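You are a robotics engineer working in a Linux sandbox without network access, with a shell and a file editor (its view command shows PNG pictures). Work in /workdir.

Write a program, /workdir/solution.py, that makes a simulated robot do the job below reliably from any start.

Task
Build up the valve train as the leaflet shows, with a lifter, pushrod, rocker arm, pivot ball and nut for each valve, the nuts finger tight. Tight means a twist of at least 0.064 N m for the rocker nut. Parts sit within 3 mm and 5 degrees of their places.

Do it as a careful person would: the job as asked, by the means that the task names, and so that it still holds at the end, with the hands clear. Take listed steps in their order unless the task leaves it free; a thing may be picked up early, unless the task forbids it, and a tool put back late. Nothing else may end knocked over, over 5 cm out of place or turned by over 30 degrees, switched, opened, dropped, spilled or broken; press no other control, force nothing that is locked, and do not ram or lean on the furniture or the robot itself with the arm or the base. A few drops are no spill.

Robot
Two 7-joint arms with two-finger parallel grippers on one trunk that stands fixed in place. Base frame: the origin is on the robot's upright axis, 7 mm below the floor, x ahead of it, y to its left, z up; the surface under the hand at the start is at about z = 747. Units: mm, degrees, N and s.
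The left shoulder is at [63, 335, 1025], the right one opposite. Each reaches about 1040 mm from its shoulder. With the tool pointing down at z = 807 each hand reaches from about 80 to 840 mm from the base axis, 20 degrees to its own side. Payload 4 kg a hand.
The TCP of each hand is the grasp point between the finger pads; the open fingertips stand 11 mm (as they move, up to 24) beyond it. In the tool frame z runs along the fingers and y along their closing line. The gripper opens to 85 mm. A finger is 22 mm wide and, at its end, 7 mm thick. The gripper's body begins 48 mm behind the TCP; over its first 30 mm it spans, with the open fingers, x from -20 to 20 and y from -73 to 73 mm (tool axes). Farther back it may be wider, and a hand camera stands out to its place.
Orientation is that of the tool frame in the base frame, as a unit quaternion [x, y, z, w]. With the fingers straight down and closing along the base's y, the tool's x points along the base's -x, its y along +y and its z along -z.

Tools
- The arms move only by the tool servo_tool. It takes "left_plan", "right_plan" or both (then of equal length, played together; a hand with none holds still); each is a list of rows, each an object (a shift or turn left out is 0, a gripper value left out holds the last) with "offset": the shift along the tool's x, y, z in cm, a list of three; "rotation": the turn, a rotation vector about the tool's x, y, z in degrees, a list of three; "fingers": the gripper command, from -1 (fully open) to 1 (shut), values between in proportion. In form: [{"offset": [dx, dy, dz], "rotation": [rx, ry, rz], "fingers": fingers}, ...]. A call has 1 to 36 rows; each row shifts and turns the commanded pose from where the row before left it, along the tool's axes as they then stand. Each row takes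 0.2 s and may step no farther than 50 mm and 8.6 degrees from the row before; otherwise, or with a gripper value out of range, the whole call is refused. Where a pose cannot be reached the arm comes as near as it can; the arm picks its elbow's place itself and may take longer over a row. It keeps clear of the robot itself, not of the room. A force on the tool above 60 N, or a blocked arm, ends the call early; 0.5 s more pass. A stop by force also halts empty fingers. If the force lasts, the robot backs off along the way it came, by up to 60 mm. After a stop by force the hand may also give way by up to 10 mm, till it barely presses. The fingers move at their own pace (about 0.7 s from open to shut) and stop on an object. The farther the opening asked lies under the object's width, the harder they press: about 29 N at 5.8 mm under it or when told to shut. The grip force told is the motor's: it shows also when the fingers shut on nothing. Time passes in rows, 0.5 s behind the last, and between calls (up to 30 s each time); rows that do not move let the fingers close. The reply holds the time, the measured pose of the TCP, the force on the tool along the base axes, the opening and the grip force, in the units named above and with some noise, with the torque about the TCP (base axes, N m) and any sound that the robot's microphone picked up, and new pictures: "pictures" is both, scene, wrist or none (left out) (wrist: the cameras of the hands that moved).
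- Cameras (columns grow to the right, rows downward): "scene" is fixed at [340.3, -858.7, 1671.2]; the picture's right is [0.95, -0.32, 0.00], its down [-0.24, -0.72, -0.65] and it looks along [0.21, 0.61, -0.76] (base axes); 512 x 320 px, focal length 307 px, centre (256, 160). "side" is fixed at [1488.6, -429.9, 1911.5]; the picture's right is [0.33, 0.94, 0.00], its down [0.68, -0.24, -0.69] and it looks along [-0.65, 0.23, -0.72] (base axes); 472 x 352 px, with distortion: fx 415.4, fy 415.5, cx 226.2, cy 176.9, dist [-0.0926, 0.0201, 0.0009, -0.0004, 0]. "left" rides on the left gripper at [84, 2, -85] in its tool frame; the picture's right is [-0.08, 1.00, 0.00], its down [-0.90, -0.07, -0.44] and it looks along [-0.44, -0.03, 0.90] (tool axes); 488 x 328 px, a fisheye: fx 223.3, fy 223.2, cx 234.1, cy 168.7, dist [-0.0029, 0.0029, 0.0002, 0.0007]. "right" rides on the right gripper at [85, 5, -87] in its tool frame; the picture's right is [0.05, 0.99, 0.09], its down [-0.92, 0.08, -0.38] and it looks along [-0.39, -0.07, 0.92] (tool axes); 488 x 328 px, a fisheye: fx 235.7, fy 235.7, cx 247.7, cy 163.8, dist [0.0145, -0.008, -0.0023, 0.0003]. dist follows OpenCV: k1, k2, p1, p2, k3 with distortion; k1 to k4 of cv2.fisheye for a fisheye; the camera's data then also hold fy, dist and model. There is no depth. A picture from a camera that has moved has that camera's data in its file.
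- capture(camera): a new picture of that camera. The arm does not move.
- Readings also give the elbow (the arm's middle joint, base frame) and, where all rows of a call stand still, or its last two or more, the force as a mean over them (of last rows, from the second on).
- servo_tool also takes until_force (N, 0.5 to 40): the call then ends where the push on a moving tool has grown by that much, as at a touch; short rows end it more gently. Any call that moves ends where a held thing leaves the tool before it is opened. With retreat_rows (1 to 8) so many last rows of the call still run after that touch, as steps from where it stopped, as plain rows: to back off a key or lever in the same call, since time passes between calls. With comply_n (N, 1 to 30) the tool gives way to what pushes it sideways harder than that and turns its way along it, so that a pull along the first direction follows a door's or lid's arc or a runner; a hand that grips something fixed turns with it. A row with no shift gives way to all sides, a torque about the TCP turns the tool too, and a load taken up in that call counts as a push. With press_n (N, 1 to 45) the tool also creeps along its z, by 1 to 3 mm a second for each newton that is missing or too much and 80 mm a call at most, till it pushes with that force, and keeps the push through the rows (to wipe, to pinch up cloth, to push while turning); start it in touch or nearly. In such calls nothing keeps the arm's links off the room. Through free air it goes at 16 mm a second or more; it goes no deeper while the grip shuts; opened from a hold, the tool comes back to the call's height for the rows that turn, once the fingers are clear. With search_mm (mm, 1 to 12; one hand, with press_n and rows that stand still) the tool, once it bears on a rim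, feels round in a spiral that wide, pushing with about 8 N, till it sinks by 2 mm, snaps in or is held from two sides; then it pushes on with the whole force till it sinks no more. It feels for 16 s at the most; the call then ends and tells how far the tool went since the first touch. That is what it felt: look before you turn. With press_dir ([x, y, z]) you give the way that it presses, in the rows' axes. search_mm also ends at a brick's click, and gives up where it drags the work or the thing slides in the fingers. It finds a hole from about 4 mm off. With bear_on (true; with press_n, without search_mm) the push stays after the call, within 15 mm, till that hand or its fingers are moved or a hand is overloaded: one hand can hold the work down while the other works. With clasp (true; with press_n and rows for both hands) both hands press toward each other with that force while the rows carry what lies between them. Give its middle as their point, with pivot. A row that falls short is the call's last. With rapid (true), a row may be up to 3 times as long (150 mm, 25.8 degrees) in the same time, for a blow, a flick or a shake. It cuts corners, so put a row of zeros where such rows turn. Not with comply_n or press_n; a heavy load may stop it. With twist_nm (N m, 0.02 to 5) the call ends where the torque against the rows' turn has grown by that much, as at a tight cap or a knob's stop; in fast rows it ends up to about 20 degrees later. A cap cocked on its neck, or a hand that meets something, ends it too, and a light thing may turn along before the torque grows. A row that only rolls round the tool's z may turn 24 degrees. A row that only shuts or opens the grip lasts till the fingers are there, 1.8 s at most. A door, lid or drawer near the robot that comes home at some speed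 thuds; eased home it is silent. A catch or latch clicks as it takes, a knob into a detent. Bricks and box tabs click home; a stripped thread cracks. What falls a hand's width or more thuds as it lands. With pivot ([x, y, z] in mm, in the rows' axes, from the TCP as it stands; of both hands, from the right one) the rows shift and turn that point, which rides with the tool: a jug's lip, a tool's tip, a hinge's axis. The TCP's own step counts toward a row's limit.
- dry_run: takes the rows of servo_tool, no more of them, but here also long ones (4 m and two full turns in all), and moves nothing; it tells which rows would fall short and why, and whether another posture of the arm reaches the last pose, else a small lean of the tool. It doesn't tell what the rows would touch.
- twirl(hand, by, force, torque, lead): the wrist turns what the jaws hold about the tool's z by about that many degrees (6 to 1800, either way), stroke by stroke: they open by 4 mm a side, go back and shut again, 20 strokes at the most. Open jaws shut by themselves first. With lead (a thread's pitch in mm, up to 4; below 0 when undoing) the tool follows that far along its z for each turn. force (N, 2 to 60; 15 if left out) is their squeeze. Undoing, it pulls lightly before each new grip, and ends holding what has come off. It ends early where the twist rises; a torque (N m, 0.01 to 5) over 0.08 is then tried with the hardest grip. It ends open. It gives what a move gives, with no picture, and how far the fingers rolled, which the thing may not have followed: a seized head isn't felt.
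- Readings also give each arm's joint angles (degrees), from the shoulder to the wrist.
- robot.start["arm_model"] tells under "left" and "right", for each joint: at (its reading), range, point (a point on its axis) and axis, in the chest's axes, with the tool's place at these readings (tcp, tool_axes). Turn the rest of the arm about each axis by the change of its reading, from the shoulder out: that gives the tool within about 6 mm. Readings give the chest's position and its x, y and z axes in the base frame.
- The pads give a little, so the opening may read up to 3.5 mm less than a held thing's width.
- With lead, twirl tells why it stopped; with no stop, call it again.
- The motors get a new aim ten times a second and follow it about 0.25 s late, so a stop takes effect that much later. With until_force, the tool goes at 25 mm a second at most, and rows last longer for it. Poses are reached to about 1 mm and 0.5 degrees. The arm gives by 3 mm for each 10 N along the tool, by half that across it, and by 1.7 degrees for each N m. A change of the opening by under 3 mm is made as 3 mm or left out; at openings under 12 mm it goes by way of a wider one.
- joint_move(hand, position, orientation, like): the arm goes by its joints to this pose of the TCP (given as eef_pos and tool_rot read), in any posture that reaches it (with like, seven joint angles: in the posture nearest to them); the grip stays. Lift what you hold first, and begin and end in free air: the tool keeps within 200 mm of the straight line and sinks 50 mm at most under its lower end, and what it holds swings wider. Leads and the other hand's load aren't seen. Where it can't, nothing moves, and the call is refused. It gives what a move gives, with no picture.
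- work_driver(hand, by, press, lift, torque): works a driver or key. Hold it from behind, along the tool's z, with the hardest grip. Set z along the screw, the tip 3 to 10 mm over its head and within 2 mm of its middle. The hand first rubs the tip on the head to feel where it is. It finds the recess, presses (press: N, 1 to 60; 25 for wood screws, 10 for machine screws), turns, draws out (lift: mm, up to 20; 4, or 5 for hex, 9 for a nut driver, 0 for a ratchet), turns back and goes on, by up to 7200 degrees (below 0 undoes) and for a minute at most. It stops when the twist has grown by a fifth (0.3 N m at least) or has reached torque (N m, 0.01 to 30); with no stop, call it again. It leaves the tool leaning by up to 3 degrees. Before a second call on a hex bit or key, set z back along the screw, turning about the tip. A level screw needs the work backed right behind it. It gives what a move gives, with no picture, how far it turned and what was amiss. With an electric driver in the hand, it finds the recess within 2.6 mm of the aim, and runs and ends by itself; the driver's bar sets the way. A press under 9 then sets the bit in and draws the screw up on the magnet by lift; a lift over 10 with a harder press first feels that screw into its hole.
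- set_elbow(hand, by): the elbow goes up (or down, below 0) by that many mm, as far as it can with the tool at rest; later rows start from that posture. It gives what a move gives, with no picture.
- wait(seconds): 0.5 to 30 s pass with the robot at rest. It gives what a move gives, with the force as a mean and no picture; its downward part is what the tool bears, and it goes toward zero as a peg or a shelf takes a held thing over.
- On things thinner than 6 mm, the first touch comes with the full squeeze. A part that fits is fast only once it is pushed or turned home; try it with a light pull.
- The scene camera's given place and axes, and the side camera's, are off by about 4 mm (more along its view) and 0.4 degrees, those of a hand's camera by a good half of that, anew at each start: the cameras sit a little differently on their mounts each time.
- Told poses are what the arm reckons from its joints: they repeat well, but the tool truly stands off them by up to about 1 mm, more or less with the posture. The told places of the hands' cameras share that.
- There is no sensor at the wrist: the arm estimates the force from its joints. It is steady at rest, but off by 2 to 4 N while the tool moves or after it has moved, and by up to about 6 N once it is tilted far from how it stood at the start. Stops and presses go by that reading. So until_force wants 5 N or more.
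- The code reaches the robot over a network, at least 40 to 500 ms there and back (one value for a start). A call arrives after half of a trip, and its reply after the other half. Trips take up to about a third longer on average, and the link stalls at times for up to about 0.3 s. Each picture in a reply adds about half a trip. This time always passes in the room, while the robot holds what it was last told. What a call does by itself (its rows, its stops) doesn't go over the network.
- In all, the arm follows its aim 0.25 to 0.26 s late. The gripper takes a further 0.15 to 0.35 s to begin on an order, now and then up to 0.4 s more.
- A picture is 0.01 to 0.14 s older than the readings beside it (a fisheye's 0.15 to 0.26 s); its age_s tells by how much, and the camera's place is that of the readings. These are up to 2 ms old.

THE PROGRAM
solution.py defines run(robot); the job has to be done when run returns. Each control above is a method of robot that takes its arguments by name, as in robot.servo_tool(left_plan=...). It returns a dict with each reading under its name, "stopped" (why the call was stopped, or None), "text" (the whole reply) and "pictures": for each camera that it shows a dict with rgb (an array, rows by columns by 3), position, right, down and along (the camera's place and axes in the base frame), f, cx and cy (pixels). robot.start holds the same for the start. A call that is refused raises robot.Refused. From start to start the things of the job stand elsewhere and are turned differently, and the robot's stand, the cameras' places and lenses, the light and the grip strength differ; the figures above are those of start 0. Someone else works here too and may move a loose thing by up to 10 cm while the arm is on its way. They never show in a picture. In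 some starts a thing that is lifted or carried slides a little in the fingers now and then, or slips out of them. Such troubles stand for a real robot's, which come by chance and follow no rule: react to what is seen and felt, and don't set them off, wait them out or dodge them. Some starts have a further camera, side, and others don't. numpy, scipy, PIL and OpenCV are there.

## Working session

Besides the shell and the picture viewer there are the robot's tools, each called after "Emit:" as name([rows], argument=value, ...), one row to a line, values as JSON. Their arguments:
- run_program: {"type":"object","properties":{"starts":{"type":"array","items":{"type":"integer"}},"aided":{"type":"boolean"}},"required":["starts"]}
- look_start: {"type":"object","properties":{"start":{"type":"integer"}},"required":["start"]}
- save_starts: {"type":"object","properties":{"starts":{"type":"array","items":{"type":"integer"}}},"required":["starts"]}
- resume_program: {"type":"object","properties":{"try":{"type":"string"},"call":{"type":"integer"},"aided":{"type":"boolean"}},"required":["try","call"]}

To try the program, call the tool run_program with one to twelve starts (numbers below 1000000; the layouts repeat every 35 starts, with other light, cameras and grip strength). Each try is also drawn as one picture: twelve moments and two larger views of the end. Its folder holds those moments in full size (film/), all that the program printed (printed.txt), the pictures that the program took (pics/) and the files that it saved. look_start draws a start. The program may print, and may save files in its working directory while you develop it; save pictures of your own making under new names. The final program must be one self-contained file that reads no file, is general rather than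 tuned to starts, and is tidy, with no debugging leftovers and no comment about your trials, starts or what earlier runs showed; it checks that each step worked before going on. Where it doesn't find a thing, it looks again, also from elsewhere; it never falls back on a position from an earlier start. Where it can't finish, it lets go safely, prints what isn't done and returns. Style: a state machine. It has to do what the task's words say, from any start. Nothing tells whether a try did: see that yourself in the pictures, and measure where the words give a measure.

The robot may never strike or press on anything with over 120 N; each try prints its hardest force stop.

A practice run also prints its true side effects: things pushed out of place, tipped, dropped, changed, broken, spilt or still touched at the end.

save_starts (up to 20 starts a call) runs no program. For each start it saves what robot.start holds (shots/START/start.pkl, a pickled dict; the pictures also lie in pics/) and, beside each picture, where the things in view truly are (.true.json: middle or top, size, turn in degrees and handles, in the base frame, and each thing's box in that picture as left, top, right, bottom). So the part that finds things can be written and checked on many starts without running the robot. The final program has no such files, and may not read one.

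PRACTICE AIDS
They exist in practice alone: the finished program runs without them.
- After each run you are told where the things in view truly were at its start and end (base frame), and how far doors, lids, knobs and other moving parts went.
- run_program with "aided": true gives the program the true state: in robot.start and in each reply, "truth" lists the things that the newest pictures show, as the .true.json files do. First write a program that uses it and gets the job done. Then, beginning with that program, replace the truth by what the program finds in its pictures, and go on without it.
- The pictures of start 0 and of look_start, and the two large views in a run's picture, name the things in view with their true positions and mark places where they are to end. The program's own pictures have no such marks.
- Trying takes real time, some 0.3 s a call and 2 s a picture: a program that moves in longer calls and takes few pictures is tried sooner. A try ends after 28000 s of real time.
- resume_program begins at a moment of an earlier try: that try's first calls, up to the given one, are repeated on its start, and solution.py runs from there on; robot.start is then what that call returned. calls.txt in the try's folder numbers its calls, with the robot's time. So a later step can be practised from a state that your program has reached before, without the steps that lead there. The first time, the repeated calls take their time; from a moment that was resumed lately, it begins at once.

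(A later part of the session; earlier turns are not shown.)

```bash
cd /workdir; cat src/j_steps.py
```

```text
# ---------------------------------------------------------------------------- single steps

TABLE_HEIGHT, THREAD_PITCH, FINGER_TIGHT = 740, 1.5, 0.11


def parked(bench, arm):
    side = np.sign(arm.shoulder[1])
    place = arm.shoulder + 420 * bearing(65 * side)
    return frame((*place[:2], bench.table_z + 400), bearing(65 * side - 90), -Z)


def tour(bench, arm, lap):
    """Pictures of this arm's half of the table; later laps look from nearer and from elsewhere."""
    side = np.sign(arm.shoulder[1])
    ys = (0, 210, 420) if lap == 0 else (10 + 50 * (lap % 2), 190, 330, 470)
    front, back = (-170, 110) if lap == 0 else (-130 - 50 * (lap % 2), 70 + 70 * (lap % 2))
    stops = [((x, side * y, 0), 300 if lap else 410, -Z, -X) for x, row in ((front, ys), (back, ys[::-1])) for y in row]
    stops += [((0, 0, 170), 250, (0.5, -0.4 * side, -1), -side * Y), ((0, 0, 170), 250, (0.2, 0, -1), side * Y)]
    views = []
    for target, *how in stops:
        with contextlib.suppress(Trouble):
            views.append(bench.look_at(arm, apply(rigid(bench.engine), target), *how))
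    return views


def measure_bench(bench, views):
    """Measures the engine, the cameras' mounts and the table from pictures taken with open fingers."""
    for mount in {view.mount for view in views}:
        mount.correct(spot_pads([view for view in views if view.mount is mount]))
    for view in views:
        mask_fingers(view, OPEN)
    engine = calibrate(views, bench.engine, (10, 8, 6, 4, 3, 2, 2, 1.5))
    note("engine", engine[:3, 3], "s%.3f" % scale_of(engine), agreement(views, ENGINE, engine))  # dev
    if agreement(views, ENGINE, engine) < 0.5:
        raise Trouble("the engine does not show clearly")
    bench.engine, bench.table = engine, Table(views, engine)


def take_stock(bench, views, wanted):
    """Notes where the wanted parts lie, and other places worth a look, among them where parts lay before."""
    for view in views:
        view.screens = bench.table.screens
    found = find_parts(views, bench.table, wanted) if wanted else []
    earlier = [replace(part, score=0.6) for part in bench.loose if part.score > SURE]
    bench.loose, bench.hunches = [], []
    for kind, count in wanted.items():
        parts = bench.unfitted(of_kind(kind, found + earlier))
        bench.loose += parts[:count]
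        bench.hunches += parts[count:count + 5]
    note("found", [(p.kind.name[:3], round(p.score, 2)) for p in found if p.score < 0.7], len(found))  # dev


def close_views(bench, arm, place):
    """Two near pictures of a place, from either side of the line to the engine."""
    local = apply(inverse(bench.engine), place)
    inward = unit((apply(bench.engine, np.clip(local, *np.transpose(BLOCK))) - place) * (1, 1, 0) + 1e-3 * X)
    aside = np.cross(Z, inward)
    aside *= np.sign(aside @ (place - arm.pose[:3, 3]))
    return [bench.look_at(arm, place, 185, 0.33 * (inward + way * aside) - Z) for way in (1, -1)]


def ends_told_apart(bench, arm, part, views):
    """The lifter or pivot ball with its top at the right end; in doubt it is looked at from the ends that show."""
    top_shows, axis = cup_shows if part.kind is LIFTER else broad_face_shows, unit(part.pose[:3, 2])
    for end in 1, -1:
        if end * axis[2] > -0.3 and (abs(top_shows(views, part)) < 0.6 or abs(axis[2]) < 0.3):
            with contextlib.suppress(NoWay):
                views = [*views, bench.look_at(arm, part.centre, 175, -end * axis - 0.9 * Z)]
    note("ends", "%.2f" % top_shows(views, part), len(views), shot=(views[-1], part), shot2=(views[-2], part))  # dev
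    if top_shows(views, part) > -0.05:
        return part
    return replace(settled(bench.table, firm_up(views, part.flipped)), score=part.score)


def search(bench, views, kind, place, radius, count=1):
    """The parts of a kind that near pictures show about a place."""
    cells = bench.table.cells(2.5)
    cells = cells[np.linalg.norm((cells - place)[:, :2], axis=1) < radius]
    fixed = find_in_fixtures(views, bench.table, cells, [kind])
    lying = find_lying([view.halved() for view in views], bench.table, cells, {kind: count}, fixed)
    lying = [polished(views, bench.table, part) for part in lying]
    lying = [part for part in lying if not out_of_place(bench.table, part, 2)]
    return bench.unfitted(settled(bench.table, part) for part in fixed + lying)


def seen_again(view, part):
    """The part as one more picture shows it, shifted and turned on its ground."""
    offsets = box(np.arange(-5, 5.1, 0.7), np.arange(-5, 5.1, 0.7), (0,))
    scores = likeness([view], part.kind, part.pose, offsets) - 0.02 * np.linalg.norm(offsets, axis=1)
    near = Part(part.kind, shift(offsets[scores.argmax()]) @ part.pose)
    return refine([view], near, (2, 1.5), (1, 1, 0.01, 0.01, 0.01, 3))


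def seen_in_hand(view, held, upset):
    """The held part, slid and swivelled between the pads if a picture clearly shows it so.

    A part is likeliest to sag; only one that may have been upset is sought far from how it was taken.
    """
    def swivelled(angle):
        return turn_about(17 * Z, angle * Y) @ held.pose

    play, travel = (1.0, 0) if held.kind is PUSHROD else (2.5, 7.2)
    slides = box(np.arange(-travel, travel + 0.1, 0.6), (0,), np.arange(-travel, travel + 0.1, 0.9))
    swivels = np.arange(-90, 90.1, play) if upset else np.arange(-15, 15.1, play / 2)
    moves = slides @ view.tool[:3, :3].T
    scores = np.array([likeness([view], held.kind, view.tool @ swivelled(angle), moves) for angle in swivels])
    change = np.hypot(np.linalg.norm(moves * np.where(moves * Z < 0, 0.45, 1), axis=1), 0.8 * swivels[:, None] / play)
    doubt = 0.13 * np.minimum(change, change ** 2)
    i, j = np.unravel_index((scores - (0.5 * np.tanh(2 * doubt) if upset else doubt)).argmax(), scores.shape)
    note("in hand", slides[j, ::2], swivels[i], "%.2f" % scores[i, j])  # dev
    if scores[i, j] > 0.6:
        return Part(held.kind, shift(slides[j]) @ swivelled(swivels[i]), scores[i, j])
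    if change[i, j] > 4 or scores[i, j] < 0.18 and (held.kind is NUT or not upset):
        raise Trouble(f"the {held.kind.name} does not show in the fingers as it was taken")
    return held


def engine_offset(bench, view, held=None):
    """How this one picture shows the engine shifted, which is the arm's own error in this posture."""
    def sights(values):
        return [(view, ENGINE, inverse(view.pose) @ shift(values) @ bench.engine)]

    view.screens = [(part.kind.shape, part.pose) for part in bench.fitted.values()]
    view.screens += [(held.kind.shape, view.tool @ held.pose)] if held else []
    offset = align(sights, np.zeros(3), (0.7, 0.7, 0.4), (3, 2, 2))
    note("engine offset", offset)  # dev
    return shift(offset)


def grips_width(arm, width):
    return 0.85 * width - 3.5 < arm.gap < 1.16 * width + 1.5


def check_grip(arm, width):
    if not grips_width(arm, width):
        raise Trouble(f"the fingers stand {arm.gap:.0f} mm apart on a part {width:.0f} mm wide")


@contextlib.contextmanager
def retreating(arm, pose, gap):
    """Should the step go wrong, sets the fingers to this gap and draws the tool back to this pose."""
    try:
        yield
    except Trouble:
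        with contextlib.suppress(Trouble):
            arm.open_to(gap)
            arm.move(pose, step=10)
        raise


def aim(bench, plan):
    """Goes over the planned part, and gives the plan as a last look corrects it."""
    arm, part = plan.arm, plan.part
    arm.open_to(plan.opening)
    bench.travel(arm, [plan.over()])
    view = bench.look(arm)
    seen = seen_again(view, part)
    note("hover", seen.centre - part.centre, "%.2f" % seen.score, shot=(view, seen))  # dev
    bench.fingerprints += list(fingertips(plan.tool, np.array(plan.opening)))
    if seen.score < DOUBTFUL:
        view.screens = [(shape, pose) for shape, pose in bench.solids() if pose is not part.pose]
        if plan.push is not None or view.unscreened(part.core).mean() < 0.5:
            return plan
        raise Trouble(f"the {part.kind.name} is no longer where it was")
    steepness = 0 if part.bottom < part.centre[2] - 50 else unit(view.eye - part.centre)[2] ** 2
    slant = unit((view.eye - part.centre) * (1, 1, 0))
    moved = seen.centre - part.centre
    moved = shift(moved - (1 - steepness) * (moved @ slant) * slant)
    return replace(plan, part=Part(part.kind, moved @ part.pose), tool=moved @ plan.tool)


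def reach_down(bench, plan):
    """Lowers the fingers to the planned pose, setting its height by touch if it is near the ground, and gives it."""
    arm, tool, drop, lower = plan.arm, plan.tool, bench.drop(plan.tool, plan.opening), 0.0
    arm.move(plan.over(0.8))
    blocked = arm.feel(plan.over(0.12), 5, 8)
    if drop < 3 and not blocked:
        arm.settle(shift(3 * Z) @ tool)
        if arm.feel(shift(-(drop + 4) * Z) @ tool):
            lower = tool[2, 3] - drop - arm.pose[2, 3]
    note("touch", "%.1f %.1f" % (drop, lower), blocked)  # dev
    if blocked or lower < -3:
        raise Trouble(f"the fingers met something above the {plan.part.kind.name}")
    tool = shift(-lower * Z) @ tool
    arm.settle(tool)
    return tool


def take(bench, plan):
    """Goes down to the planned part and shuts the fingers on it."""
    arm = plan.arm
    with retreating(arm, plan.over(), plan.opening):
        tool = reach_down(bench, plan)
        arm.open_to(0)
        note("gap %.1f of %.1f" % (arm.gap, plan.width), arm.reading("contact_force"))  # dev
        check_grip(arm, plan.width)
    error = (inverse(arm.pose) @ tool)[:3, 3] * (1, 0, 1)
    arm.held = Part(plan.part.kind, shift(error) @ plan.held.pose)


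def lift(bench, plan):
    """Lifts the part just taken off the ground or out of its sleeve."""
    arm, axis = plan.arm, plan.part.pose[:3, 2]
    if plan.part.kind is not PUSHROD:
        arm.move(shift(10 * Z) @ arm.pose, step=10)
    elif abs(axis[2]) > 0.8:
        arm.move(shift(42 * axis * np.sign(axis[2])) @ arm.pose, step=10)
    else:
        overhang = 2 * np.linalg.norm(arm.held.centre - 17 * Z)
        arm.move(arm.drawn_in(shift((30 + overhang) * Z) @ arm.pose), step=10)
        view = bench.look(arm)
        check_grip(arm, plan.width)
        arm.held = seen_in_hand(view, arm.held, True)
        note("lifted", shot=(view, Part(arm.held.kind, view.tool @ arm.held.pose)))  # dev


def push_aside(bench, plan):
    """Sets the shut fingers behind the planned part and pushes it along the ground."""
    arm = plan.arm
    with retreating(arm, plan.over(), 0):
        tool = reach_down(bench, plan)
    arm.feel(shift(plan.push) @ tool, 4, 10)
    note("pushed", arm.pose[:3, 3] - tool[:3, 3])  # dev
    arm.move(shift(Z - 3 * unit(plan.push)) @ arm.pose, hover_over(arm.pose, 1, PUSH_RISE), step=10)


def low_stops(bench, arm, goal):
    """Tool poses just above the table and well within its edges from which to rise to a high goal, best first."""
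    sink = Part(arm.held.kind, goal @ arm.held.pose).bottom - bench.table_z - 30
    offsets = np.vstack([polygon(0, 0, -sink, radius, 16) for radius in (60, 90, 130, 170)])
    poses = np.array([arm.pose, *(shift(offset) @ goal for offset in offsets)])
    before, after = (np.linalg.norm((poses - end)[:, :2, 3], axis=1) for end in (arm.pose, goal))
    costs = before + 1.5 * after + 2 * np.maximum(EDGE_MARGIN - bench.within_edges(poses @ arm.held.pose), 0)
    useful = (costs < costs[0] + 0.3 * after[0] - 40) & (before > 0) & (arm.strain(poses) < 0.9)
    for i in np.argsort(costs):
        if useful[i] and bench.clearance(arm, poses[i], arm.hand)[0] >= TRAVEL_MARGIN - 1:
            yield poses[i]


def bring(bench, arm, valve, width, upset):
    """Brings the held part over its seat, and gives the tool's poses for putting it there."""
    stations = on_valve(bench.engine, valve, FITTINGS[arm.held.kind].stations)
    options = itertools.islice(seatings(bench, arm, arm.held, width, [valve], 1.0), 5)
    goals = [stations[0] @ spin @ inverse(arm.held.pose) for _, _, spin in options]
    for stop in itertools.islice(low_stops(bench, arm, goals[0]) if goals else (), 3):
        way = bench.route(arm, stop)
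        if way and np.array(sum(way, []))[:, 2, 3].max() < goals[0][2, 3] + 20:
            bench.travel(arm, [stop])
            break
    stations = stations @ inverse(stations[0]) @ bench.travel(arm, goals) @ arm.held.pose
    view = bench.look(arm)
    check_grip(arm, width)
    arm.held = seen_in_hand(view, arm.held, upset)
    if arm.held.kind is BALL and broad_face_shows([view], Part(BALL, view.tool @ arm.held.pose)) < -0.35:
        arm.held = arm.held.flipped
    offset = engine_offset(bench, view, arm.held)
    note("over seat", shot=(view, Part(arm.held.kind, view.tool @ arm.held.pose), offset @ bench.engine))  # dev
    tools = offset @ stations @ inverse(arm.held.pose)
    if np.linalg.norm(rotation_between(arm.pose, tools[0])) > 10:
        raise Trouble(f"the {arm.held.kind.name} has turned in the fingers")
    arm.settle(tools[0])
    return tools


def guided(arm):
    """Whether the held part meets its bore or stud on either side."""
    middle, plays = arm.pose, []
    for side in 5, -5:
        arm.feel(middle @ shift(side * Y), 1, 6)
        plays.append(arm.miss(middle))
        note("side", (inverse(middle) @ arm.pose)[:3, 3])  # dev
        arm.move(middle)
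    return max(plays) < 3.5


def slip_on(arm, goal, beyond, leeway):
    """Lowers the held part into its bore or over its stud, feeling round if it bears too soon."""
    def height():
        return arm.pose[2, 3] - goal[2, 3]

    start = arm.pose
    arm.feel(goal, 1.5)
    note("lowered", arm.pose[:3, 3] - goal[:3, 3], arm.reading("contact_force"))  # dev
    went_straight = height() <= leeway
    for width in 3, 5:
        if height() > leeway:
            arm.follow([], rest=3, press_n=7, search_mm=width, press_dir=list(-arm.pose[2, :3]))
            note("searched", arm.pose[:3, 3] - goal[:3, 3], arm.reading("contact_force"), str(arm.link.readings["stopped"])[30:70])  # dev
    if height() > leeway or np.linalg.norm((arm.pose - goal)[:2, 3]) > 7 or not (went_straight or guided(arm)):
        arm.move(shift((start - arm.pose)[2, 3] * Z) @ arm.pose, step=10)
        raise Trouble(f"the {arm.held.kind.name} does not go down into its place")
    if height() > beyond + 3:
        arm.feel(shift(-height() * Z) @ arm.pose, 1.5, 8)


def stand_in_cup(arm, above, upright, leaning):
    """Feels the pushrod's foot into the lifter's cup and leans the rod into its guide."""
    for aside in 0, 7, -7, 14, -14:
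        error = shift(aside * bearing(heading(above[:3, 1]) + 90))
        if aside:
            arm.move(shift((above - arm.pose)[2, 3] * Z) @ arm.pose, error @ above, step=8)
        touched = arm.feel(error @ shift(-10 * Z) @ upright, 1.5)
        height = arm.pose[2, 3] - upright[2, 3]
        note("foot", touched, arm.pose[:3, 3] - upright[:3, 3], arm.reading("contact_force"))  # dev
        if touched and (-2.5 if aside else -5) < height < 5:
            arm.move(shift(Z) @ arm.pose, shift(height * Z) @ leaning, step=4)
            return
    raise Trouble("the pushrod's foot missed the lifter's cup")


def back_off(bench, arm):
    """Draws the hand up or back, whichever leaves more room."""
    ways = [arm.drawn_in(pose) for pose in (shift(30 * Z) @ arm.pose, arm.pose @ shift(0, 0, -30))]
    rooms = [bench.clearance(arm, glide(arm.pose, way, 8)[1:], hand_balls(round(arm.gap))).min() for way in ways]
    arm.move(ways[np.minimum(rooms, 3).argmax()], step=10)


def let_go(arm, width):
    """Opens the fingers; gives the part as it was last held."""
    part = Part(arm.held.kind, arm.pose @ arm.held.pose, SURE)
    arm.open_to(width + 10)
    arm.held = None
    return part


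def fit(bench, arm, valve, width, upset):
    """Puts the held part in its place, and gives it as it was last held."""
    kind = arm.held.kind
    tools = bring(bench, arm, valve, width, upset)
    with retreating(arm, tools[0], 0):
        if kind is PUSHROD:
            stand_in_cup(arm, *tools)
        else:
            beyond, leeway = {LIFTER: (0, 19), ROCKER: (3, 11), BALL: (0, 5), NUT: (4, 7.5)}[kind]
            slip_on(arm, shift(-beyond * Z) @ tools[1], beyond, leeway)
    if kind is NUT:
        arm.settle(shift(1.5 * Z) @ arm.pose)  # The opening fingers must not drag the rocker arm.
    return let_go(arm, width)


def seated(bench, kind, valve):
    """A part as it sits once it has been put on."""
    ways = FITTINGS[kind]
    return Part(kind, on_valve(bench.engine, valve, ways.stations[-1] if kind is NUT else ways.seat), SURE)


def seat_views(bench, arm, part):
    """Slanting pictures of a part on the engine, each taken only when it is asked for."""
    for side in 0.3, -0.3:
        with contextlib.suppress(Trouble):
            yield bench.look_at(arm, part.centre, 200, rigid(bench.engine)[:3, :3] @ (0.6, side, -1))


def seen_in_place(view, part):
    """Whether the picture shows the part just where it should be."""
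    turns = spins(24)[:4] if part.kind is NUT else spins(1)
    fits = [refine([view], Part(part.kind, part.pose @ spin), (3, 2), (1, 1, 1, 1, 1, 3)) for spin in turns]
    seen = best_first(fits)[0]
    note("seated", "%.2f" % seen.score, seen.centre - part.centre, rotation_between(part.pose, seen.pose), shot=(view, part))  # dev
    right_way_up = part.kind is not LIFTER or cup_shows([view], seen) > 0.05
    return right_way_up and seen.score > 0.42 and np.linalg.norm(seen.centre - part.centre) < 4


def free_spots(bench, arm, taker):
    """Tool poses that set the held part down on bare table within easy reach of the taker, best first."""
    spots_ = bench.table.cells(30, 70)
    around = np.vstack([polygon(0, 0, 22, 25, 6), polygon(0, 0, 22, 55, 12), polygon(0, 0, 90, 90, 16)])
    room = bench.room((spots_[:, None] + around).reshape(-1, 3), np.full(len(spots_) * len(around), 20.0))
    spots_ = spots_[(room.reshape(len(spots_), -1).min(1) > 0) & (spots_[:, 2] < bench.table_z + 1)]
    tool = resting_turn(arm.held)[0]
    lying = Part(arm.held.kind, tool @ arm.held.pose)
    fingers = hand_balls(round(arm.gap + 10))
    lowest = min(lying.bottom, (apply(tool, fingers[:, :3])[:, 2] - fingers[:, 3]).min())
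    turns = spins(12) @ shift(*-lying.centre[:2], 6 - lowest) @ tool
    tools = np.array([shift(spot) @ turns for spot in spots_]).reshape(-1, 4, 4)
    probes = np.array([turn(180 * Y) @ turn(35 * bearing(way)) for way in range(0, 360, 90)])
    awkward = [np.minimum(*(taker.strain(shift(spot + 30 * Z) @ probes @ spin) for spin in spins(2))).mean()
               for spot in spots_]
    strain = arm.strain(tools)
    costs = np.linalg.norm(tools[:, :3, 3] - arm.pose[:3, 3], axis=1) + 400 * np.repeat(awkward, 12) + 100 * strain
    costs += 0.5 * np.abs(arm.postures(tools)[2] - arm.joints).max(1)
    for i in np.argsort(costs):
        if strain[i] < 0.9 and bench.clearance(arm, tools[i], fingers)[0] > 5:
            yield tools[i]


def set_down(bench, arm, taker):
    """Lays the held part on the table, as nearly the right way up as the hand allows."""
    above = bench.travel(arm, free_spots(bench, arm, taker))
    arm.feel(shift(-16 * Z) @ above)
    arm.move(shift(0.7 * Z) @ arm.pose)
    return let_go(arm, arm.gap + 4)


def nut_grips(arm, nut):
    """Tool poses for turning the nut, each with its cost, best first; the wrist has half a turn ahead of it."""
    grip = frame(nut.centre + 3 * Z, nut.pose[:3, 0], -Z) @ spins(6)
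    hinge = bearing(heading(nut.centre - arm.shoulder) - 90)
    leans = np.repeat(np.arange(9), len(grip))
    grips = np.concatenate([turn_about(grip[0, :3, 3], lean * hinge) @ grip for lean in range(9)]) @ shift(-17 * Z)
    strain, rolls = arm.strain(grips @ shift(-20 * Z)), np.abs(arm.postures(grips)[2][:, 6] + 80)
    costs = 20 * strain + 4 * leans + 0.1 * rolls
    return [(costs[i], grips[i]) for i in np.argsort(costs) if strain[i] < 1.05 and rolls[i] < 45]


def tap_stud(bench, arm, grip):
    """Sets the shut fingers on the tip of the stud under this tool pose, which levels a pivot ball caught there."""
    arm.open_to(0)
    above = bench.travel(arm, [grip @ shift(-25 * Z)])
    arm.settle(grip @ shift(-18 * Z))
    arm.feel(grip @ shift(5 * Z), 1.5, 8)
    note("tapped", arm.pose[:3, 3] - grip[:3, 3], arm.reading("contact_force"))  # dev
    arm.move(above, step=10)


def run_down(bench, arm, grip):
    """Turns a nut down its stud from this tool pose, and tells whether it came finger tight."""
    scale = scale_of(bench.engine)
    arm.open_to(30 * scale)
    bench.travel(arm, [grip @ shift(-22 * Z)])
    grip = engine_offset(bench, arm.look()) @ grip
    above = grip @ shift(-20 * Z)
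    arm.settle(above)
    with retreating(arm, above, 30 * scale):
        if arm.feel(grip, 4, 8):
            raise Trouble("the fingers met something on their way round the nut")
        arm.settle(grip)
        for _ in range(6):
            reply = arm.link.call("twirl", hand=arm.side, by=720, lead=THREAD_PITCH * scale, torque=FINGER_TIGHT)
            note("twirl", reply["fingers rolled"], arm.pose[:3, 3] - grip[:3, 3], arm.joints.round(), reply["stopped"])  # dev
            if reply["stopped"]:
                break
    arm.move(shift((above - arm.pose)[:3, 3]) @ arm.pose, step=10)
    return "torque asked for" in str(reply["stopped"])


def feel_top(arm, seat):
    """How far the shut fingers feel the top of a nut above where it is when the nut is on this seat."""
    def proud():
        return apply(arm.pose, tip_reach(0) * Z)[2] - apply(seat, NUT.shape.high)[2]

    arm.open_to(0)
    above = arm.pose
    arm.feel(above @ shift((proud() + 7) * Z))
    height = proud()
    note("nut top", "%.1f" % height)  # dev
    arm.move(above, step=10)
    return height


def skew(view, rocker, nut):
    """How far a picture shows a rocker arm turned under its nut."""
    view.screens = [(nut.kind.shape, nut.pose)]
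    offsets = box(np.arange(-2.1, 2.2, 0.7), np.arange(-2.1, 2.2, 0.7), (0,))
    angles = np.arange(-12, 13)
    scores = [likeness([view], ROCKER, rocker.pose @ turn(angle * Z), offsets).max() for angle in angles]
    note("skew", angles[np.argmax(scores)], "%.2f" % max(scores), shot=(view, rocker))  # dev
    return angles[np.argmax(scores)]


def pinch_square(bench, arm, rocker):
    """Squares a rocker arm by shutting the fingers on its sides."""
    opening = 40 * scale_of(bench.engine)
    pitches = np.array([turn(angle * Y) @ spin for angle in (0, 10, -10, 20, -20) for spin in spins(2)])
    tools = frame(apply(rocker.pose, 10 * X + 2 * Z), rocker.pose[:3, 1], -Z) @ pitches @ shift(-tip_reach(26) * Z)
    hovers = tools @ shift(-40 * Z)
    arm.open_to(opening)
    above = bench.travel(arm, hovers[np.maximum(arm.strain(tools), arm.strain(hovers)) < 0.95])
    arm.settle(above)
    with retreating(arm, above, opening):
        if arm.feel(above @ shift(40 * Z), 4, 8):
            raise Trouble("the fingers met something on their way round the rocker arm")
    arm.open_to(0)
    arm.open_to(opening)
    arm.move(above, step=10)
```

```bash
cd /workdir; cat src/k_job.py
```

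```text
# ---------------------------------------------------------------------------- the job


class State(enum.Enum):
    LOCATE = enum.auto()
    SURVEY = enum.auto()
    RECOUNT = enum.auto()
    CHOOSE = enum.auto()
    INSPECT = enum.auto()
    PUSH = enum.auto()
    PICK = enum.auto()
    SET_DOWN = enum.auto()
    FIT = enum.auto()
    VERIFY = enum.auto()
    TAP = enum.auto()
    REGRIP = enum.auto()
    TIGHTEN = enum.auto()
    SQUARE = enum.auto()
    RECOVER = enum.auto()
    FINISH = enum.auto()


class Job:
    """The state machine: each state is a method that gives the next state."""

    MOST_LAPS, MOST_FIT_TRIES, MOST_SQUARINGS, MOST_SETBACKS = 6, 4, 3, 12

    def __init__(self, robot):
        self.state = State.LOCATE
        self.link = Link(robot)
        self.arms = [Arm(self.link, side) for side in ("right", "left")]
        self.bench = self.target = self.plan = None
        self.views = [View(robot.start["pictures"]["scene"], Mount()), *(arm.first_view for arm in self.arms)]
        self.sightings = []
        self.laps = self.setbacks = self.fit_tries = self.squarings = 0
        self.slack_nuts, self.unchecked_rockers = set(), set(range(len(VALVE_YS)))

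    def run(self):
        while self.state is not State.FINISH:
            try:
                note(self.state.name, job=self)  # dev
                self.state = getattr(self, self.state.name.lower())()
            except (Trouble, ValueError, IndexError) as trouble:
                print(f"{self.state.name}: {trouble}")
                note("trouble", "" if isinstance(trouble, Trouble) else traceback.format_exc())  # dev
                self.setbacks += 1
                if isinstance(trouble, NoWay):
                    self.bench.cramped = True
                self.state = State.RECOVER if self.setbacks <= self.MOST_SETBACKS + 3 else State.FINISH
        note(self.state.name, job=self)  # dev
        self.finish()

    def open_valves(self, kind):
        return [valve for valve in range(len(VALVE_YS)) if (kind, valve) not in self.bench.fitted]

    def wanted(self):
        return {kind: len(self.open_valves(kind)) for kind in KINDS if self.open_valves(kind)}

    def record(self, kind, valve, part):
        """Notes that this part, or none, sits in a valve's seat for its kind."""
        self.bench.fitted.pop((kind, valve), None)
        self.slack_nuts.discard(valve if kind is NUT else None)
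        if part:
            self.bench.fitted[kind, valve] = part
            if kind is NUT:
                self.slack_nuts.add(valve)

    def employ(self, arm):
        """Parks the other arm, so that only one is ever over the table."""
        if arm is not self.arm:
            self.bench.travel(self.arm, [parked(self.bench, self.arm)])
            self.arm = arm
        return arm

    def plan_for(self, part):
        """The best way to go on with a part: straight to its seat unless that is very awkward, else by shifting it."""
        def best(planner, **more):
            plans = [plan for arm in self.arms if (plan := planner(self.bench, arm, part, **more))]
            return min(plans, key=lambda plan: plan.cost + 8 * (plan.arm is not self.arm), default=None)

        direct = best(direct_plan, valves=self.open_valves(part.kind))
        if direct and direct.cost < SHIFTING_COST:
            return direct
        shifting = best(shifting_plan)
        if direct and not (shifting and shifting.cost + SHIFTING_COST < direct.cost):
            return direct
        return shifting or best(pushing_plan)

    def reach_for(self, nut):
        """The arm that best reaches a nut on its stud from above, and the tool's pose for turning it."""
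        grips = [(cost + 10 * (arm is not self.arm), arm, grip)
                 for arm in self.arms for cost, grip in nut_grips(arm, nut)]
        if not grips:
            raise Trouble("no hand can reach the stud from above")
        _, arm, grip = min(grips, key=lambda choice: choice[0])
        note("lean %.0f" % angle_between(grip[:3, 2], -Z), arm.side)  # dev
        return self.employ(arm), grip

    def locate(self):
        """Finds the engine roughly in the pictures at hand."""
        self.bench = Bench(spot_engine(self.views, TABLE_HEIGHT, self.sightings))
        self.sightings.append(self.bench.engine)
        for arm in self.arms:
            arm.swing(parked(self.bench, arm))
        return State.SURVEY

    def survey(self):
        """Looks over the whole table for the engine, the trays and the parts still wanted."""
        bench = self.bench
        views = [view for arm in self.arms for view in tour(bench, self.employ(arm), self.laps)]
        self.laps += 1
        if bench.table is None:
            self.views = self.views[:3] + views[self.laps % 3::3]
            views += [arm.first_view for arm in self.arms]
            measure_bench(bench, views)
        elif len(trays := find_trays(views, bench.engine)) >= len(bench.table.trays):
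            bench.table.trays = trays
        take_stock(bench, views, self.wanted())
        return State.RECOUNT if self.setbacks and self.plan else State.CHOOSE

    def recount(self):
        """Looks at the row of seats being filled: a lost part may have dropped into one, or upset another."""
        kind = self.plan.part.kind
        for valve in self.open_valves(NUT) if kind is NUT else range(len(VALVE_YS)):
            part = seated(self.bench, kind, valve)
            arm = self.employ(min(self.arms, key=lambda arm: np.linalg.norm(arm.shoulder - self.bench.engine[:3, 3])))
            there = any(seen_in_place(view, part) for view in seat_views(self.bench, arm, part))
            self.record(kind, valve, part if there else None)
        return State.CHOOSE

    def choose(self):
        """Picks what comes next, in the leaflet's order."""
        if self.setbacks > self.MOST_SETBACKS:
            return State.FINISH
        if self.slack_nuts:
            return State.TIGHTEN
        if not self.wanted():
            return State.SQUARE if self.unchecked_rockers and self.squarings < self.MOST_SQUARINGS else State.FINISH
        parts = of_kind(next(iter(self.wanted())), self.bench.loose + self.bench.hunches)
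        if not parts:
            return State.SURVEY if self.laps < self.MOST_LAPS else State.FINISH
        self.target = max(parts, key=lambda part: (min(part.score, SURE), part is self.target, abs(part.centre[1])))
        return State.INSPECT

    def inspect(self):
        """Measures the chosen part from near by, and plans how to take it."""
        bench, guess = self.bench, self.target
        plan = self.plan_for(guess) if guess in bench.loose and guess.score > LIKELY else None
        arm = plan.arm if plan else min(self.arms, key=lambda arm: np.linalg.norm(arm.shoulder - guess.centre))
        try:
            views = close_views(bench, self.employ(arm), guess.centre)
        except NoWay:
            if guess in bench.loose:
                raise
            return State.CHOOSE
        finally:
            (bench.loose if guess in bench.loose else bench.hunches).remove(guess)
        found = search(bench, views, guess.kind, guess.centre, 20)
        if found and np.linalg.norm(found[0].centre - guess.centre) > 8:
            found = search(bench, views, guess.kind, found[0].centre, 25)
        note("inspect", guess.kind.name, guess.centre, "%.2f" % guess.score, [(p.centre - guess.centre, round(p.score, 2)) for p in found[:2]],  # dev
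             shot=(views[0], (found or [guess])[0]), shot2=(views[1], (found or [guess])[0]))  # dev
        if not found or found[0].score < min(0.6, 0.68 - 0.04 * self.laps):
            known = len(bench.loose)
            found = search(bench, views, guess.kind, guess.centre, 130, 3)
            bench.loose = sift(bench.loose + [part for part in found if part.score > SURE])
            note("wide", [(p.centre, round(p.score, 2)) for p in found])  # dev
            self.setbacks += len(bench.loose) > known
            vanished = guess.score >= SURE and len(bench.loose) <= known
            return State.SURVEY if vanished and not self.laps else State.CHOOSE
        self.target = ends_told_apart(bench, arm, found[0], views) if guess.kind in (LIFTER, BALL) else found[0]
        bench.loose = [part for part in bench.loose if not part.overlaps(self.target)] + [self.target]
        plan = self.plan_for(self.target)
        if plan is None:
            self.target.score = min(guess.score, SURE) - 0.1
            raise NoWay(f"no way to take the {guess.kind.name}")
        note("plan", describe(plan))  # dev
        self.plan = plan
        return State.PICK if plan.push is None else State.PUSH

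    def push(self):
        """Pushes a part out of a place that leaves the fingers no room."""
        self.employ(self.plan.arm)
        push_aside(self.bench, aim(self.bench, self.plan))
        self.target.pose = shift(self.plan.push) @ self.target.pose
        self.setbacks += 1
        return State.CHOOSE

    def pick(self):
        self.employ(self.plan.arm)
        take(self.bench, aim(self.bench, self.plan))
        self.bench.loose.remove(self.target)
        self.fit_tries = 0
        lift(self.bench, self.plan)
        inject(self)  # dev
        return State.SET_DOWN if self.plan.valve is None else State.FIT

    def set_down(self):
        """Lays the held part where it can be taken afresh."""
        kind = self.arm.held.kind
        seats = [seated(self.bench, kind, valve).centre for valve in self.open_valves(kind)]
        taker = min(self.arms, key=lambda arm: np.linalg.norm(seats - arm.shoulder, axis=1).min())
        self.target = set_down(self.bench, self.arm, taker)
        self.bench.loose.append(self.target)
        back_off(self.bench, self.arm)
        self.setbacks += 1
        return State.CHOOSE

    def fit(self):
        self.fit_tries += 1
        part = fit(self.bench, self.arm, self.plan.valve, self.plan.width, upset=self.fit_tries > 1)
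        self.plan = replace(self.plan, part=part, tool=self.arm.pose, opening=round(self.arm.gap))
        self.target = seated(self.bench, part.kind, self.plan.valve)
        if part.kind is NUT:
            self.target.pose = self.target.pose @ turn(heading((inverse(self.target.pose) @ part.pose)[:3, 0]) * Z)
        self.record(part.kind, self.plan.valve, self.target)
        return State.VERIFY

    def verify(self):
        """Looks whether the part just put on sits right; a nut that stays doubtful is judged by tightening it."""
        part = self.target
        with contextlib.suppress(Trouble):
            back_off(self.bench, self.arm)
        views = []
        for view in itertools.chain([self.bench.look(self.arm)], seat_views(self.bench, self.arm, part)):
            if seen_in_place(view, part):
                return self.progress()
            views.append(view)
        if part.kind is LIFTER and cup_shows(views, part) < 0:
            self.plan.part = self.plan.part.flipped
        print(f"VERIFY: the {part.kind.name} does not show in its place")
        self.setbacks += 1
        if part.kind is BALL:
            return State.TAP
        return State.CHOOSE if part.kind is NUT and self.fit_tries > 1 else State.REGRIP

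    def tap(self):
        """Taps a pivot ball that has not dropped down its stud, and looks again."""
        with contextlib.suppress(Trouble):
            tap_stud(self.bench, *self.reach_for(seated(self.bench, NUT, self.plan.valve)))
        self.arm.open_to(OPEN / 2)
        if any(seen_in_place(view, self.target) for view in seat_views(self.bench, self.arm, self.target)):
            return self.progress()
        return State.REGRIP

    def regrip(self):
        """Takes a part that has not gone home again where it was let go."""
        plan, stations = self.plan, FITTINGS[self.target.kind].stations
        try:
            self.employ(plan.arm).open_to(plan.opening)
            self.bench.travel(self.arm, [plan.over()])
            take(self.bench, plan)
        except Trouble as trouble:
            print(f"REGRIP: {trouble}")
            return State.SURVEY
        finally:
            self.record(self.target.kind, plan.valve, None)
        self.arm.move(shift((stations[0] - stations[-1])[2, 3] * Z) @ self.arm.pose, step=4)
        return self.next_with_held()

    def tighten(self):
        """Turns a nut finger tight, and feels whether it has gone all the way down."""
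        valve = min(self.slack_nuts)
        nut, seat = self.bench.fitted[NUT, valve], on_valve(self.bench.engine, valve, FITTINGS[NUT].seat)
        arm, grip = self.reach_for(nut)
        tight = run_down(self.bench, arm, grip)
        proud = feel_top(arm, seat)
        nut.pose = shift(max(proud, 0) * Z) @ seat
        if proud < -5:
            self.record(NUT, valve, None)
            raise Trouble("there is no nut on the stud")
        if proud > 3 or not tight:
            raise Trouble("the nut is not down and tight")
        self.slack_nuts.remove(valve)
        return self.progress()

    def square(self):
        """Looks whether the rocker arms still lie square; a skewed one is pinched straight and its nut tried again."""
        self.squarings += 1
        for valve in sorted(self.unchecked_rockers, reverse=self.arm.side == "left"):
            rocker, nut = self.bench.fitted[ROCKER, valve], self.bench.fitted[NUT, valve]
            arm, _ = self.reach_for(nut)
            if any(abs(skew(view, rocker, nut)) <= 3 for view in seat_views(self.bench, arm, rocker)):
                self.unchecked_rockers.remove(valve)
            else:
                print(f"SQUARE: the rocker arm of valve {valve + 1} does not show square")
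                pinch_square(self.bench, arm, rocker)
                self.slack_nuts.add(valve)
        return State.CHOOSE

    def progress(self):
        self.laps, self.setbacks, self.bench.cramped = 0, 0, False
        return State.CHOOSE

    def next_with_held(self):
        """Whether to try once more to fit the held part, or to lay it down."""
        arm, plan = self.arm, self.plan
        if plan.valve is None or self.fit_tries >= self.MOST_FIT_TRIES or self.setbacks > self.MOST_SETBACKS:
            return State.SET_DOWN
        return State.FIT if any(seatings(self.bench, arm, arm.held, plan.width, [plan.valve], 1.0)) else State.SET_DOWN

    def recover(self):
        """Gets clear after a step went wrong; if the held part is gone, the whole table is looked over again."""
        arm, lost = self.arm, False
        if arm.held:
            arm.open_to(0)
            if lost := not grips_width(arm, self.plan.width):
                let_go(arm, max(arm.gap, self.plan.width))
        with contextlib.suppress(Trouble):
            back_off(self.bench, arm)
        if self.bench.table is None:
            return State.LOCATE if self.laps < self.MOST_LAPS else State.FINISH
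        if arm.held:
            return self.next_with_held()
        return State.SURVEY if lost or self.setbacks % 4 == 0 else State.CHOOSE

    def finish(self):
        """Lets go of what is held, clears the hands and tells what is left undone."""
        arm = self.arm
        with contextlib.suppress(Trouble):
            if arm.held:
                arm.feel(shift((self.bench.table_z - arm.pose[2, 3]) * Z) @ arm.pose, 4, 8)
                let_go(arm, arm.gap)
                back_off(self.bench, arm)
        with contextlib.suppress(Trouble):
            self.bench.travel(arm, [parked(self.bench, arm)])
        for kind, count in self.wanted().items():
            print(f"Not done: {count} x {kind.name} not put on")
        for valve in self.slack_nuts:
            print(f"Not done: the nut of valve {valve + 1} is not tight")
        if self.unchecked_rockers:
            print(f"Not done: {len(self.unchecked_rockers)} x rocker arm not seen square under a tight nut")
        if not (self.wanted() or self.slack_nuts or self.unchecked_rockers):
            print("Done: every part is in its place, and every nut is down and finger tight")


def run(robot):
    Job(robot).run()
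```

Emit:
run_program(starts=[176,177,178])

```text
start 176: the program ran to its end; ended at 2594 s after 925 calls; force stops 0; side effects: none; picture: runs/060_start176/film.png
truly, at the start (base frame, mm): hydraulic lifter middle [359.0, 43.0, 763.0], turned -109.0 degrees; pushrod middle [459.0, 307.0, 817.0], turned -84.0 degrees; pressed rocker arm middle [604.0, -505.0, 748.0], turned -163.0 degrees; hydraulic lifter middle [588.0, -12.0, 763.0], turned 50.0 degrees; pushrod middle [464.0, 258.0, 817.0], turned -84.0 degrees; pressed rocker arm middle [458.0, -546.0, 748.0], turned -23.0 degrees; pivot ball middle [276.0, -375.0, 744.0], turned -15.0 degrees; hydraulic lifter middle [562.0, 260.0, 763.0], turned -176.0 degrees; pushrod middle [469.0, 210.0, 817.0], turned -84.0 degrees; pressed rocker arm middle [254.0, -227.0, 748.0], turned -169.0 degrees; pivot ball middle [344.0, -205.0, 744.0], turned -101.0 degrees; hydraulic lifter middle [532.0, 192.0, 763.0], turned -70.0 degrees; pushrod middle [474.0, 161.0, 817.0], turned -84.0 degrees; pressed rocker arm middle [471.0, -256.0, 755.0], turned 81.0 degrees; pivot ball middle [397.0, -235.0, 752.0], turned -158.0 degrees; rocker nut middle [276.0, -555.0, 747.0], turned 116.0 degrees
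truly, at the end (base frame, mm): hydraulic lifter middle [410.0, -137.0, 791.0], turned -77.0 degrees; pushrod middle [430.0, -29.0, 874.0], turned -106.0 degrees; pressed rocker arm middle [475.0, -138.0, 942.0], turned -91.0 degrees; hydraulic lifter middle [408.0, -188.0, 791.0], turned -122.0 degrees; pushrod middle [429.0, -80.0, 874.0], turned -93.0 degrees; pressed rocker arm middle [473.0, -188.0, 942.0], turned -91.0 degrees; pivot ball middle [467.0, -189.0, 941.0], turned 69.0 degrees; hydraulic lifter middle [412.0, -29.0, 791.0], turned 101.0 degrees; pushrod middle [428.0, -137.0, 874.0], turned -112.0 degrees; pressed rocker arm middle [478.0, -30.0, 942.0], turned -91.0 degrees; pivot ball middle [468.0, -138.0, 941.0], turned -111.0 degrees; hydraulic lifter middle [411.0, -80.0, 791.0], turned 167.0 degrees; pushrod middle [426.0, -188.0, 874.0], turned -108.0 degrees; pressed rocker arm middle [476.0, -81.0, 942.0], turned -91.0 degrees; pivot ball middle [470.0, -81.0, 941.0], turned -68.0 degrees; rocker nut middle [471.0, -30.0, 959.0], turned -130.0 degrees
FIT: the left hand fell short: stopped in row 3 (left hand): the held thing left the tool; the commanded pose is now the measured one
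SQUARE: the rocker arm of valve 1 does not show square
Done: every part is in its place, and every nut is down and finger tight

start 177: the program ran to its end; ended at 2365 s after 855 calls; force stops 0; side effects: none; picture: runs/060_start177/film.png
truly, at the start (base frame, mm): hydraulic lifter middle [467.0, 201.0, 764.0], turned -45.0 degrees; pushrod middle [568.0, 254.0, 806.0], turned -101.0 degrees; pressed rocker arm middle [627.0, 37.0, 747.0], turned -86.0 degrees; pivot ball middle [616.0, -234.0, 739.0], turned -58.0 degrees; hydraulic lifter middle [387.0, 320.0, 755.0], turned -12.0 degrees; pushrod middle [559.0, 208.0, 806.0], turned -101.0 degrees; pressed rocker arm middle [632.0, -547.0, 740.0], turned -176.0 degrees; pivot ball middle [538.0, -323.0, 746.0], turned -133.0 degrees; hydraulic lifter middle [634.0, 195.0, 755.0], turned -101.0 degrees; pushrod middle [550.0, 161.0, 806.0], turned -101.0 degrees; pressed rocker arm middle [737.0, -93.0, 740.0], turned -168.0 degrees; pivot ball middle [845.0, -345.0, 736.0], turned -40.0 degrees; hydraulic lifter middle [426.0, -26.0, 755.0], turned -48.0 degrees; pushrod middle [541.0, 115.0, 806.0], turned -101.0 degrees; pressed rocker arm middle [675.0, -409.0, 749.0], turned 1.0 degrees; pivot ball middle [804.0, -448.0, 736.0], turned -138.0 degrees
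truly, at the end (base frame, mm): hydraulic lifter middle [545.0, -115.0, 781.0], turned -160.0 degrees; pushrod middle [558.0, -12.0, 861.0], turned 96.0 degrees; pressed rocker arm middle [603.0, -9.0, 926.0], turned -88.0 degrees; pivot ball middle [597.0, -9.0, 925.0], turned 20.0 degrees; hydraulic lifter middle [547.0, -164.0, 781.0], turned 83.0 degrees; pushrod middle [560.0, -60.0, 861.0], turned 77.0 degrees; pressed rocker arm middle [609.0, -161.0, 926.0], turned -88.0 degrees; pivot ball middle [599.0, -58.0, 925.0], turned -42.0 degrees; hydraulic lifter middle [543.0, -61.0, 781.0], turned 163.0 degrees; pushrod middle [562.0, -114.0, 861.0], turned -106.0 degrees; pressed rocker arm middle [605.0, -58.0, 926.0], turned -87.0 degrees; pivot ball middle [601.0, -113.0, 925.0], turned -33.0 degrees; hydraulic lifter middle [541.0, -12.0, 781.0], turned -166.0 degrees; pushrod middle [564.0, -163.0, 861.0], turned -105.0 degrees; pressed rocker arm middle [607.0, -112.0, 926.0], turned -88.0 degrees; pivot ball middle [604.0, -162.0, 925.0], turned 84.0 degrees
PICK: the pivot ball is no longer where it was
Done: every part is in its place, and every nut is down and finger tight

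start 178: the program ran to its end; ended at 2619 s after 787 calls; force stops 0; side effects: none; picture: runs/060_start178/film.png
truly, at the start (base frame, mm): hydraulic lifter middle [372.0, 99.0, 765.0], turned -160.0 degrees; pushrod middle [448.0, 205.0, 807.0], turned -73.0 degrees; pressed rocker arm middle [707.0, -284.0, 740.0], turned 84.0 degrees; pivot ball middle [332.0, -218.0, 737.0], turned -116.0 degrees; hydraulic lifter middle [467.0, -26.0, 763.0], turned -175.0 degrees; pushrod middle [462.0, 160.0, 807.0], turned -73.0 degrees; pressed rocker arm middle [381.0, -276.0, 740.0], turned -22.0 degrees; pivot ball middle [362.0, -156.0, 737.0], turned -58.0 degrees; hydraulic lifter middle [376.0, -39.0, 755.0], turned -36.0 degrees; pushrod middle [476.0, 115.0, 807.0], turned -73.0 degrees; pressed rocker arm middle [420.0, -169.0, 743.0], turned 13.0 degrees; pivot ball middle [477.0, -524.0, 746.0], turned -147.0 degrees; hydraulic lifter middle [675.0, -49.0, 755.0], turned 39.0 degrees; pushrod middle [489.0, 71.0, 807.0], turned -73.0 degrees; pressed rocker arm middle [333.0, -447.0, 746.0], turned 108.0 degrees; pivot ball middle [647.0, -194.0, 737.0], turned 116.0 degrees
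truly, at the end (base frame, mm): hydraulic lifter middle [464.0, -226.0, 782.0], turned -170.0 degrees; pushrod middle [497.0, -77.0, 862.0], turned -110.0 degrees; pressed rocker arm middle [541.0, -82.0, 926.0], turned -96.0 degrees; pivot ball middle [526.0, -184.0, 925.0], turned -137.0 degrees; hydraulic lifter middle [480.0, -75.0, 782.0], turned -103.0 degrees; pushrod middle [481.0, -228.0, 861.0], turned -110.0 degrees; pressed rocker arm middle [526.0, -233.0, 926.0], turned -96.0 degrees; pivot ball middle [536.0, -81.0, 925.0], turned -40.0 degrees; hydraulic lifter middle [470.0, -178.0, 782.0], turned -180.0 degrees; pushrod middle [486.0, -180.0, 862.0], turned -115.0 degrees; pressed rocker arm middle [538.0, -130.0, 926.0], turned -96.0 degrees; pivot ball middle [520.0, -232.0, 925.0], turned -131.0 degrees; hydraulic lifter middle [475.0, -124.0, 782.0], turned 119.0 degrees; pushrod middle [492.0, -126.0, 861.0], turned -126.0 degrees; pressed rocker arm middle [532.0, -185.0, 926.0], turned -96.0 degrees; pivot ball middle [531.0, -130.0, 925.0], turned 144.0 degrees
Done: every part is in its place, and every nut is down and finger tight
```

```bash
cd /workdir; python - <<'E'
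from PIL import Image
im=Image.open('runs/060_start176/film.png'); print(im.size)
im=Image.open('runs/060_start176/film/'+sorted(__import__('os').listdir('runs/060_start176/film'))[-1]); print(im.size)
E
ls runs/059_start172/pics | tail -70 | tr '\n' ' '; cat pm.py; grep -n twirl runs/059_start172/calls.txt
```

```text
(1280, 1000)
(640, 400)
697_right.json 697_right.png 703_right.json 703_right.png 721_right.json 721_right.png 724_right.json 724_right.png 728_right.json 728_right.png 740_right.json 740_right.png 748_right.json 748_right.png 756_right.json 756_right.png 774_right.json 774_right.png 778_right.json 778_right.png 783_right.json 783_right.png 798_right.json 798_right.png 806_right.json 806_right.png 812_right.json 812_right.png 830_right.json 830_right.png 845_right.json 845_right.png 847_right.json 847_right.png 850_right.json 850_right.png 864_right.json 864_right.png 871_right.json 871_right.png 877_right.json 877_right.png 895_right.json 895_right.png 897_right.json 897_right.png 900_right.json 900_right.png 914_right.json 914_right.png 917_right.json 917_right.png 926_right.json 926_right.png 930_right.json 930_right.png 941_right.json 941_right.png 956_right.json 956_right.png 961_right.json 961_right.png 969_right.json 969_right.png 974_right.json 974_right.png 988_right.json 988_right.png 992_right.json 992_right.png """pm.py run:start a-b [w] [cols] [crop x0,y0,x1,y1] : montage of the pictures that a try took"""
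import sys,glob,os,cv2,numpy as np
d='/workdir/runs/%03d_start%d'%tuple(map(int,sys.argv[1].split(':'))); rs=[tuple(map(int,(r+'-'+r).split('-')[:2])) for r in sys.argv[2].split(',')]
w=int(sys.argv[3]) if len(sys.argv)>3 else 240; cols=int(sys.argv[4]) if len(sys.argv)>4 else 6
c=list(map(int,sys.argv[5].split(','))) if len(sys.argv)>5 else [130,130,360,328]
fs=sorted((int(os.path.basename(f).split('_')[0]),f) for f in glob.glob(d+'/pics/*t.png')); ims=[]
for n,f in fs:
    if any(a<=n<=b for a,b in rs):
        im=cv2.imread(f)[c[1]:c[3],c[0]:c[2]]; im=(255*(im/255)**.7).astype(np.uint8); im=cv2.resize(im,(w,w*im.shape[0]//im.shape[1]),interpolation=cv2.INTER_CUBIC)
        cv2.putText(im,str(n),(3,16),0,.55,(0,255,255),2); ims.append(im)
while len(ims)%cols: ims.append(0*ims[0])
cv2.imwrite('/workdir/v/a.png',np.vstack([np.hstack(ims[i:i+cols]) for i in range(0,len(ims),cols)])); print(len(ims))
648:648 1581.6 s twirl
649:649 1639.5 s twirl
650:650 1696.9 s twirl
651:651 1734.1 s twirl
699:699 1889.2 s twirl
700:700 1947.4 s twirl
701:701 2005.6 s twirl
702:702 2043.1 s twirl
753:753 2207.5 s twirl
754:754 2265.7 s twirl
755:755 2316.3 s twirl
769:769 2390.9 s twirl
770:770 2403.1 s twirl
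815:815 2540.2 s twirl
816:816 2598.1 s twirl
817:817 2657.1 s twirl
818:818 2686.3 s twirl
865:865 2797.8 s twirl
877:877 2827.9 s twirl
909:909 2900.1 s twirl
939:939 2969.8 s twirl
```

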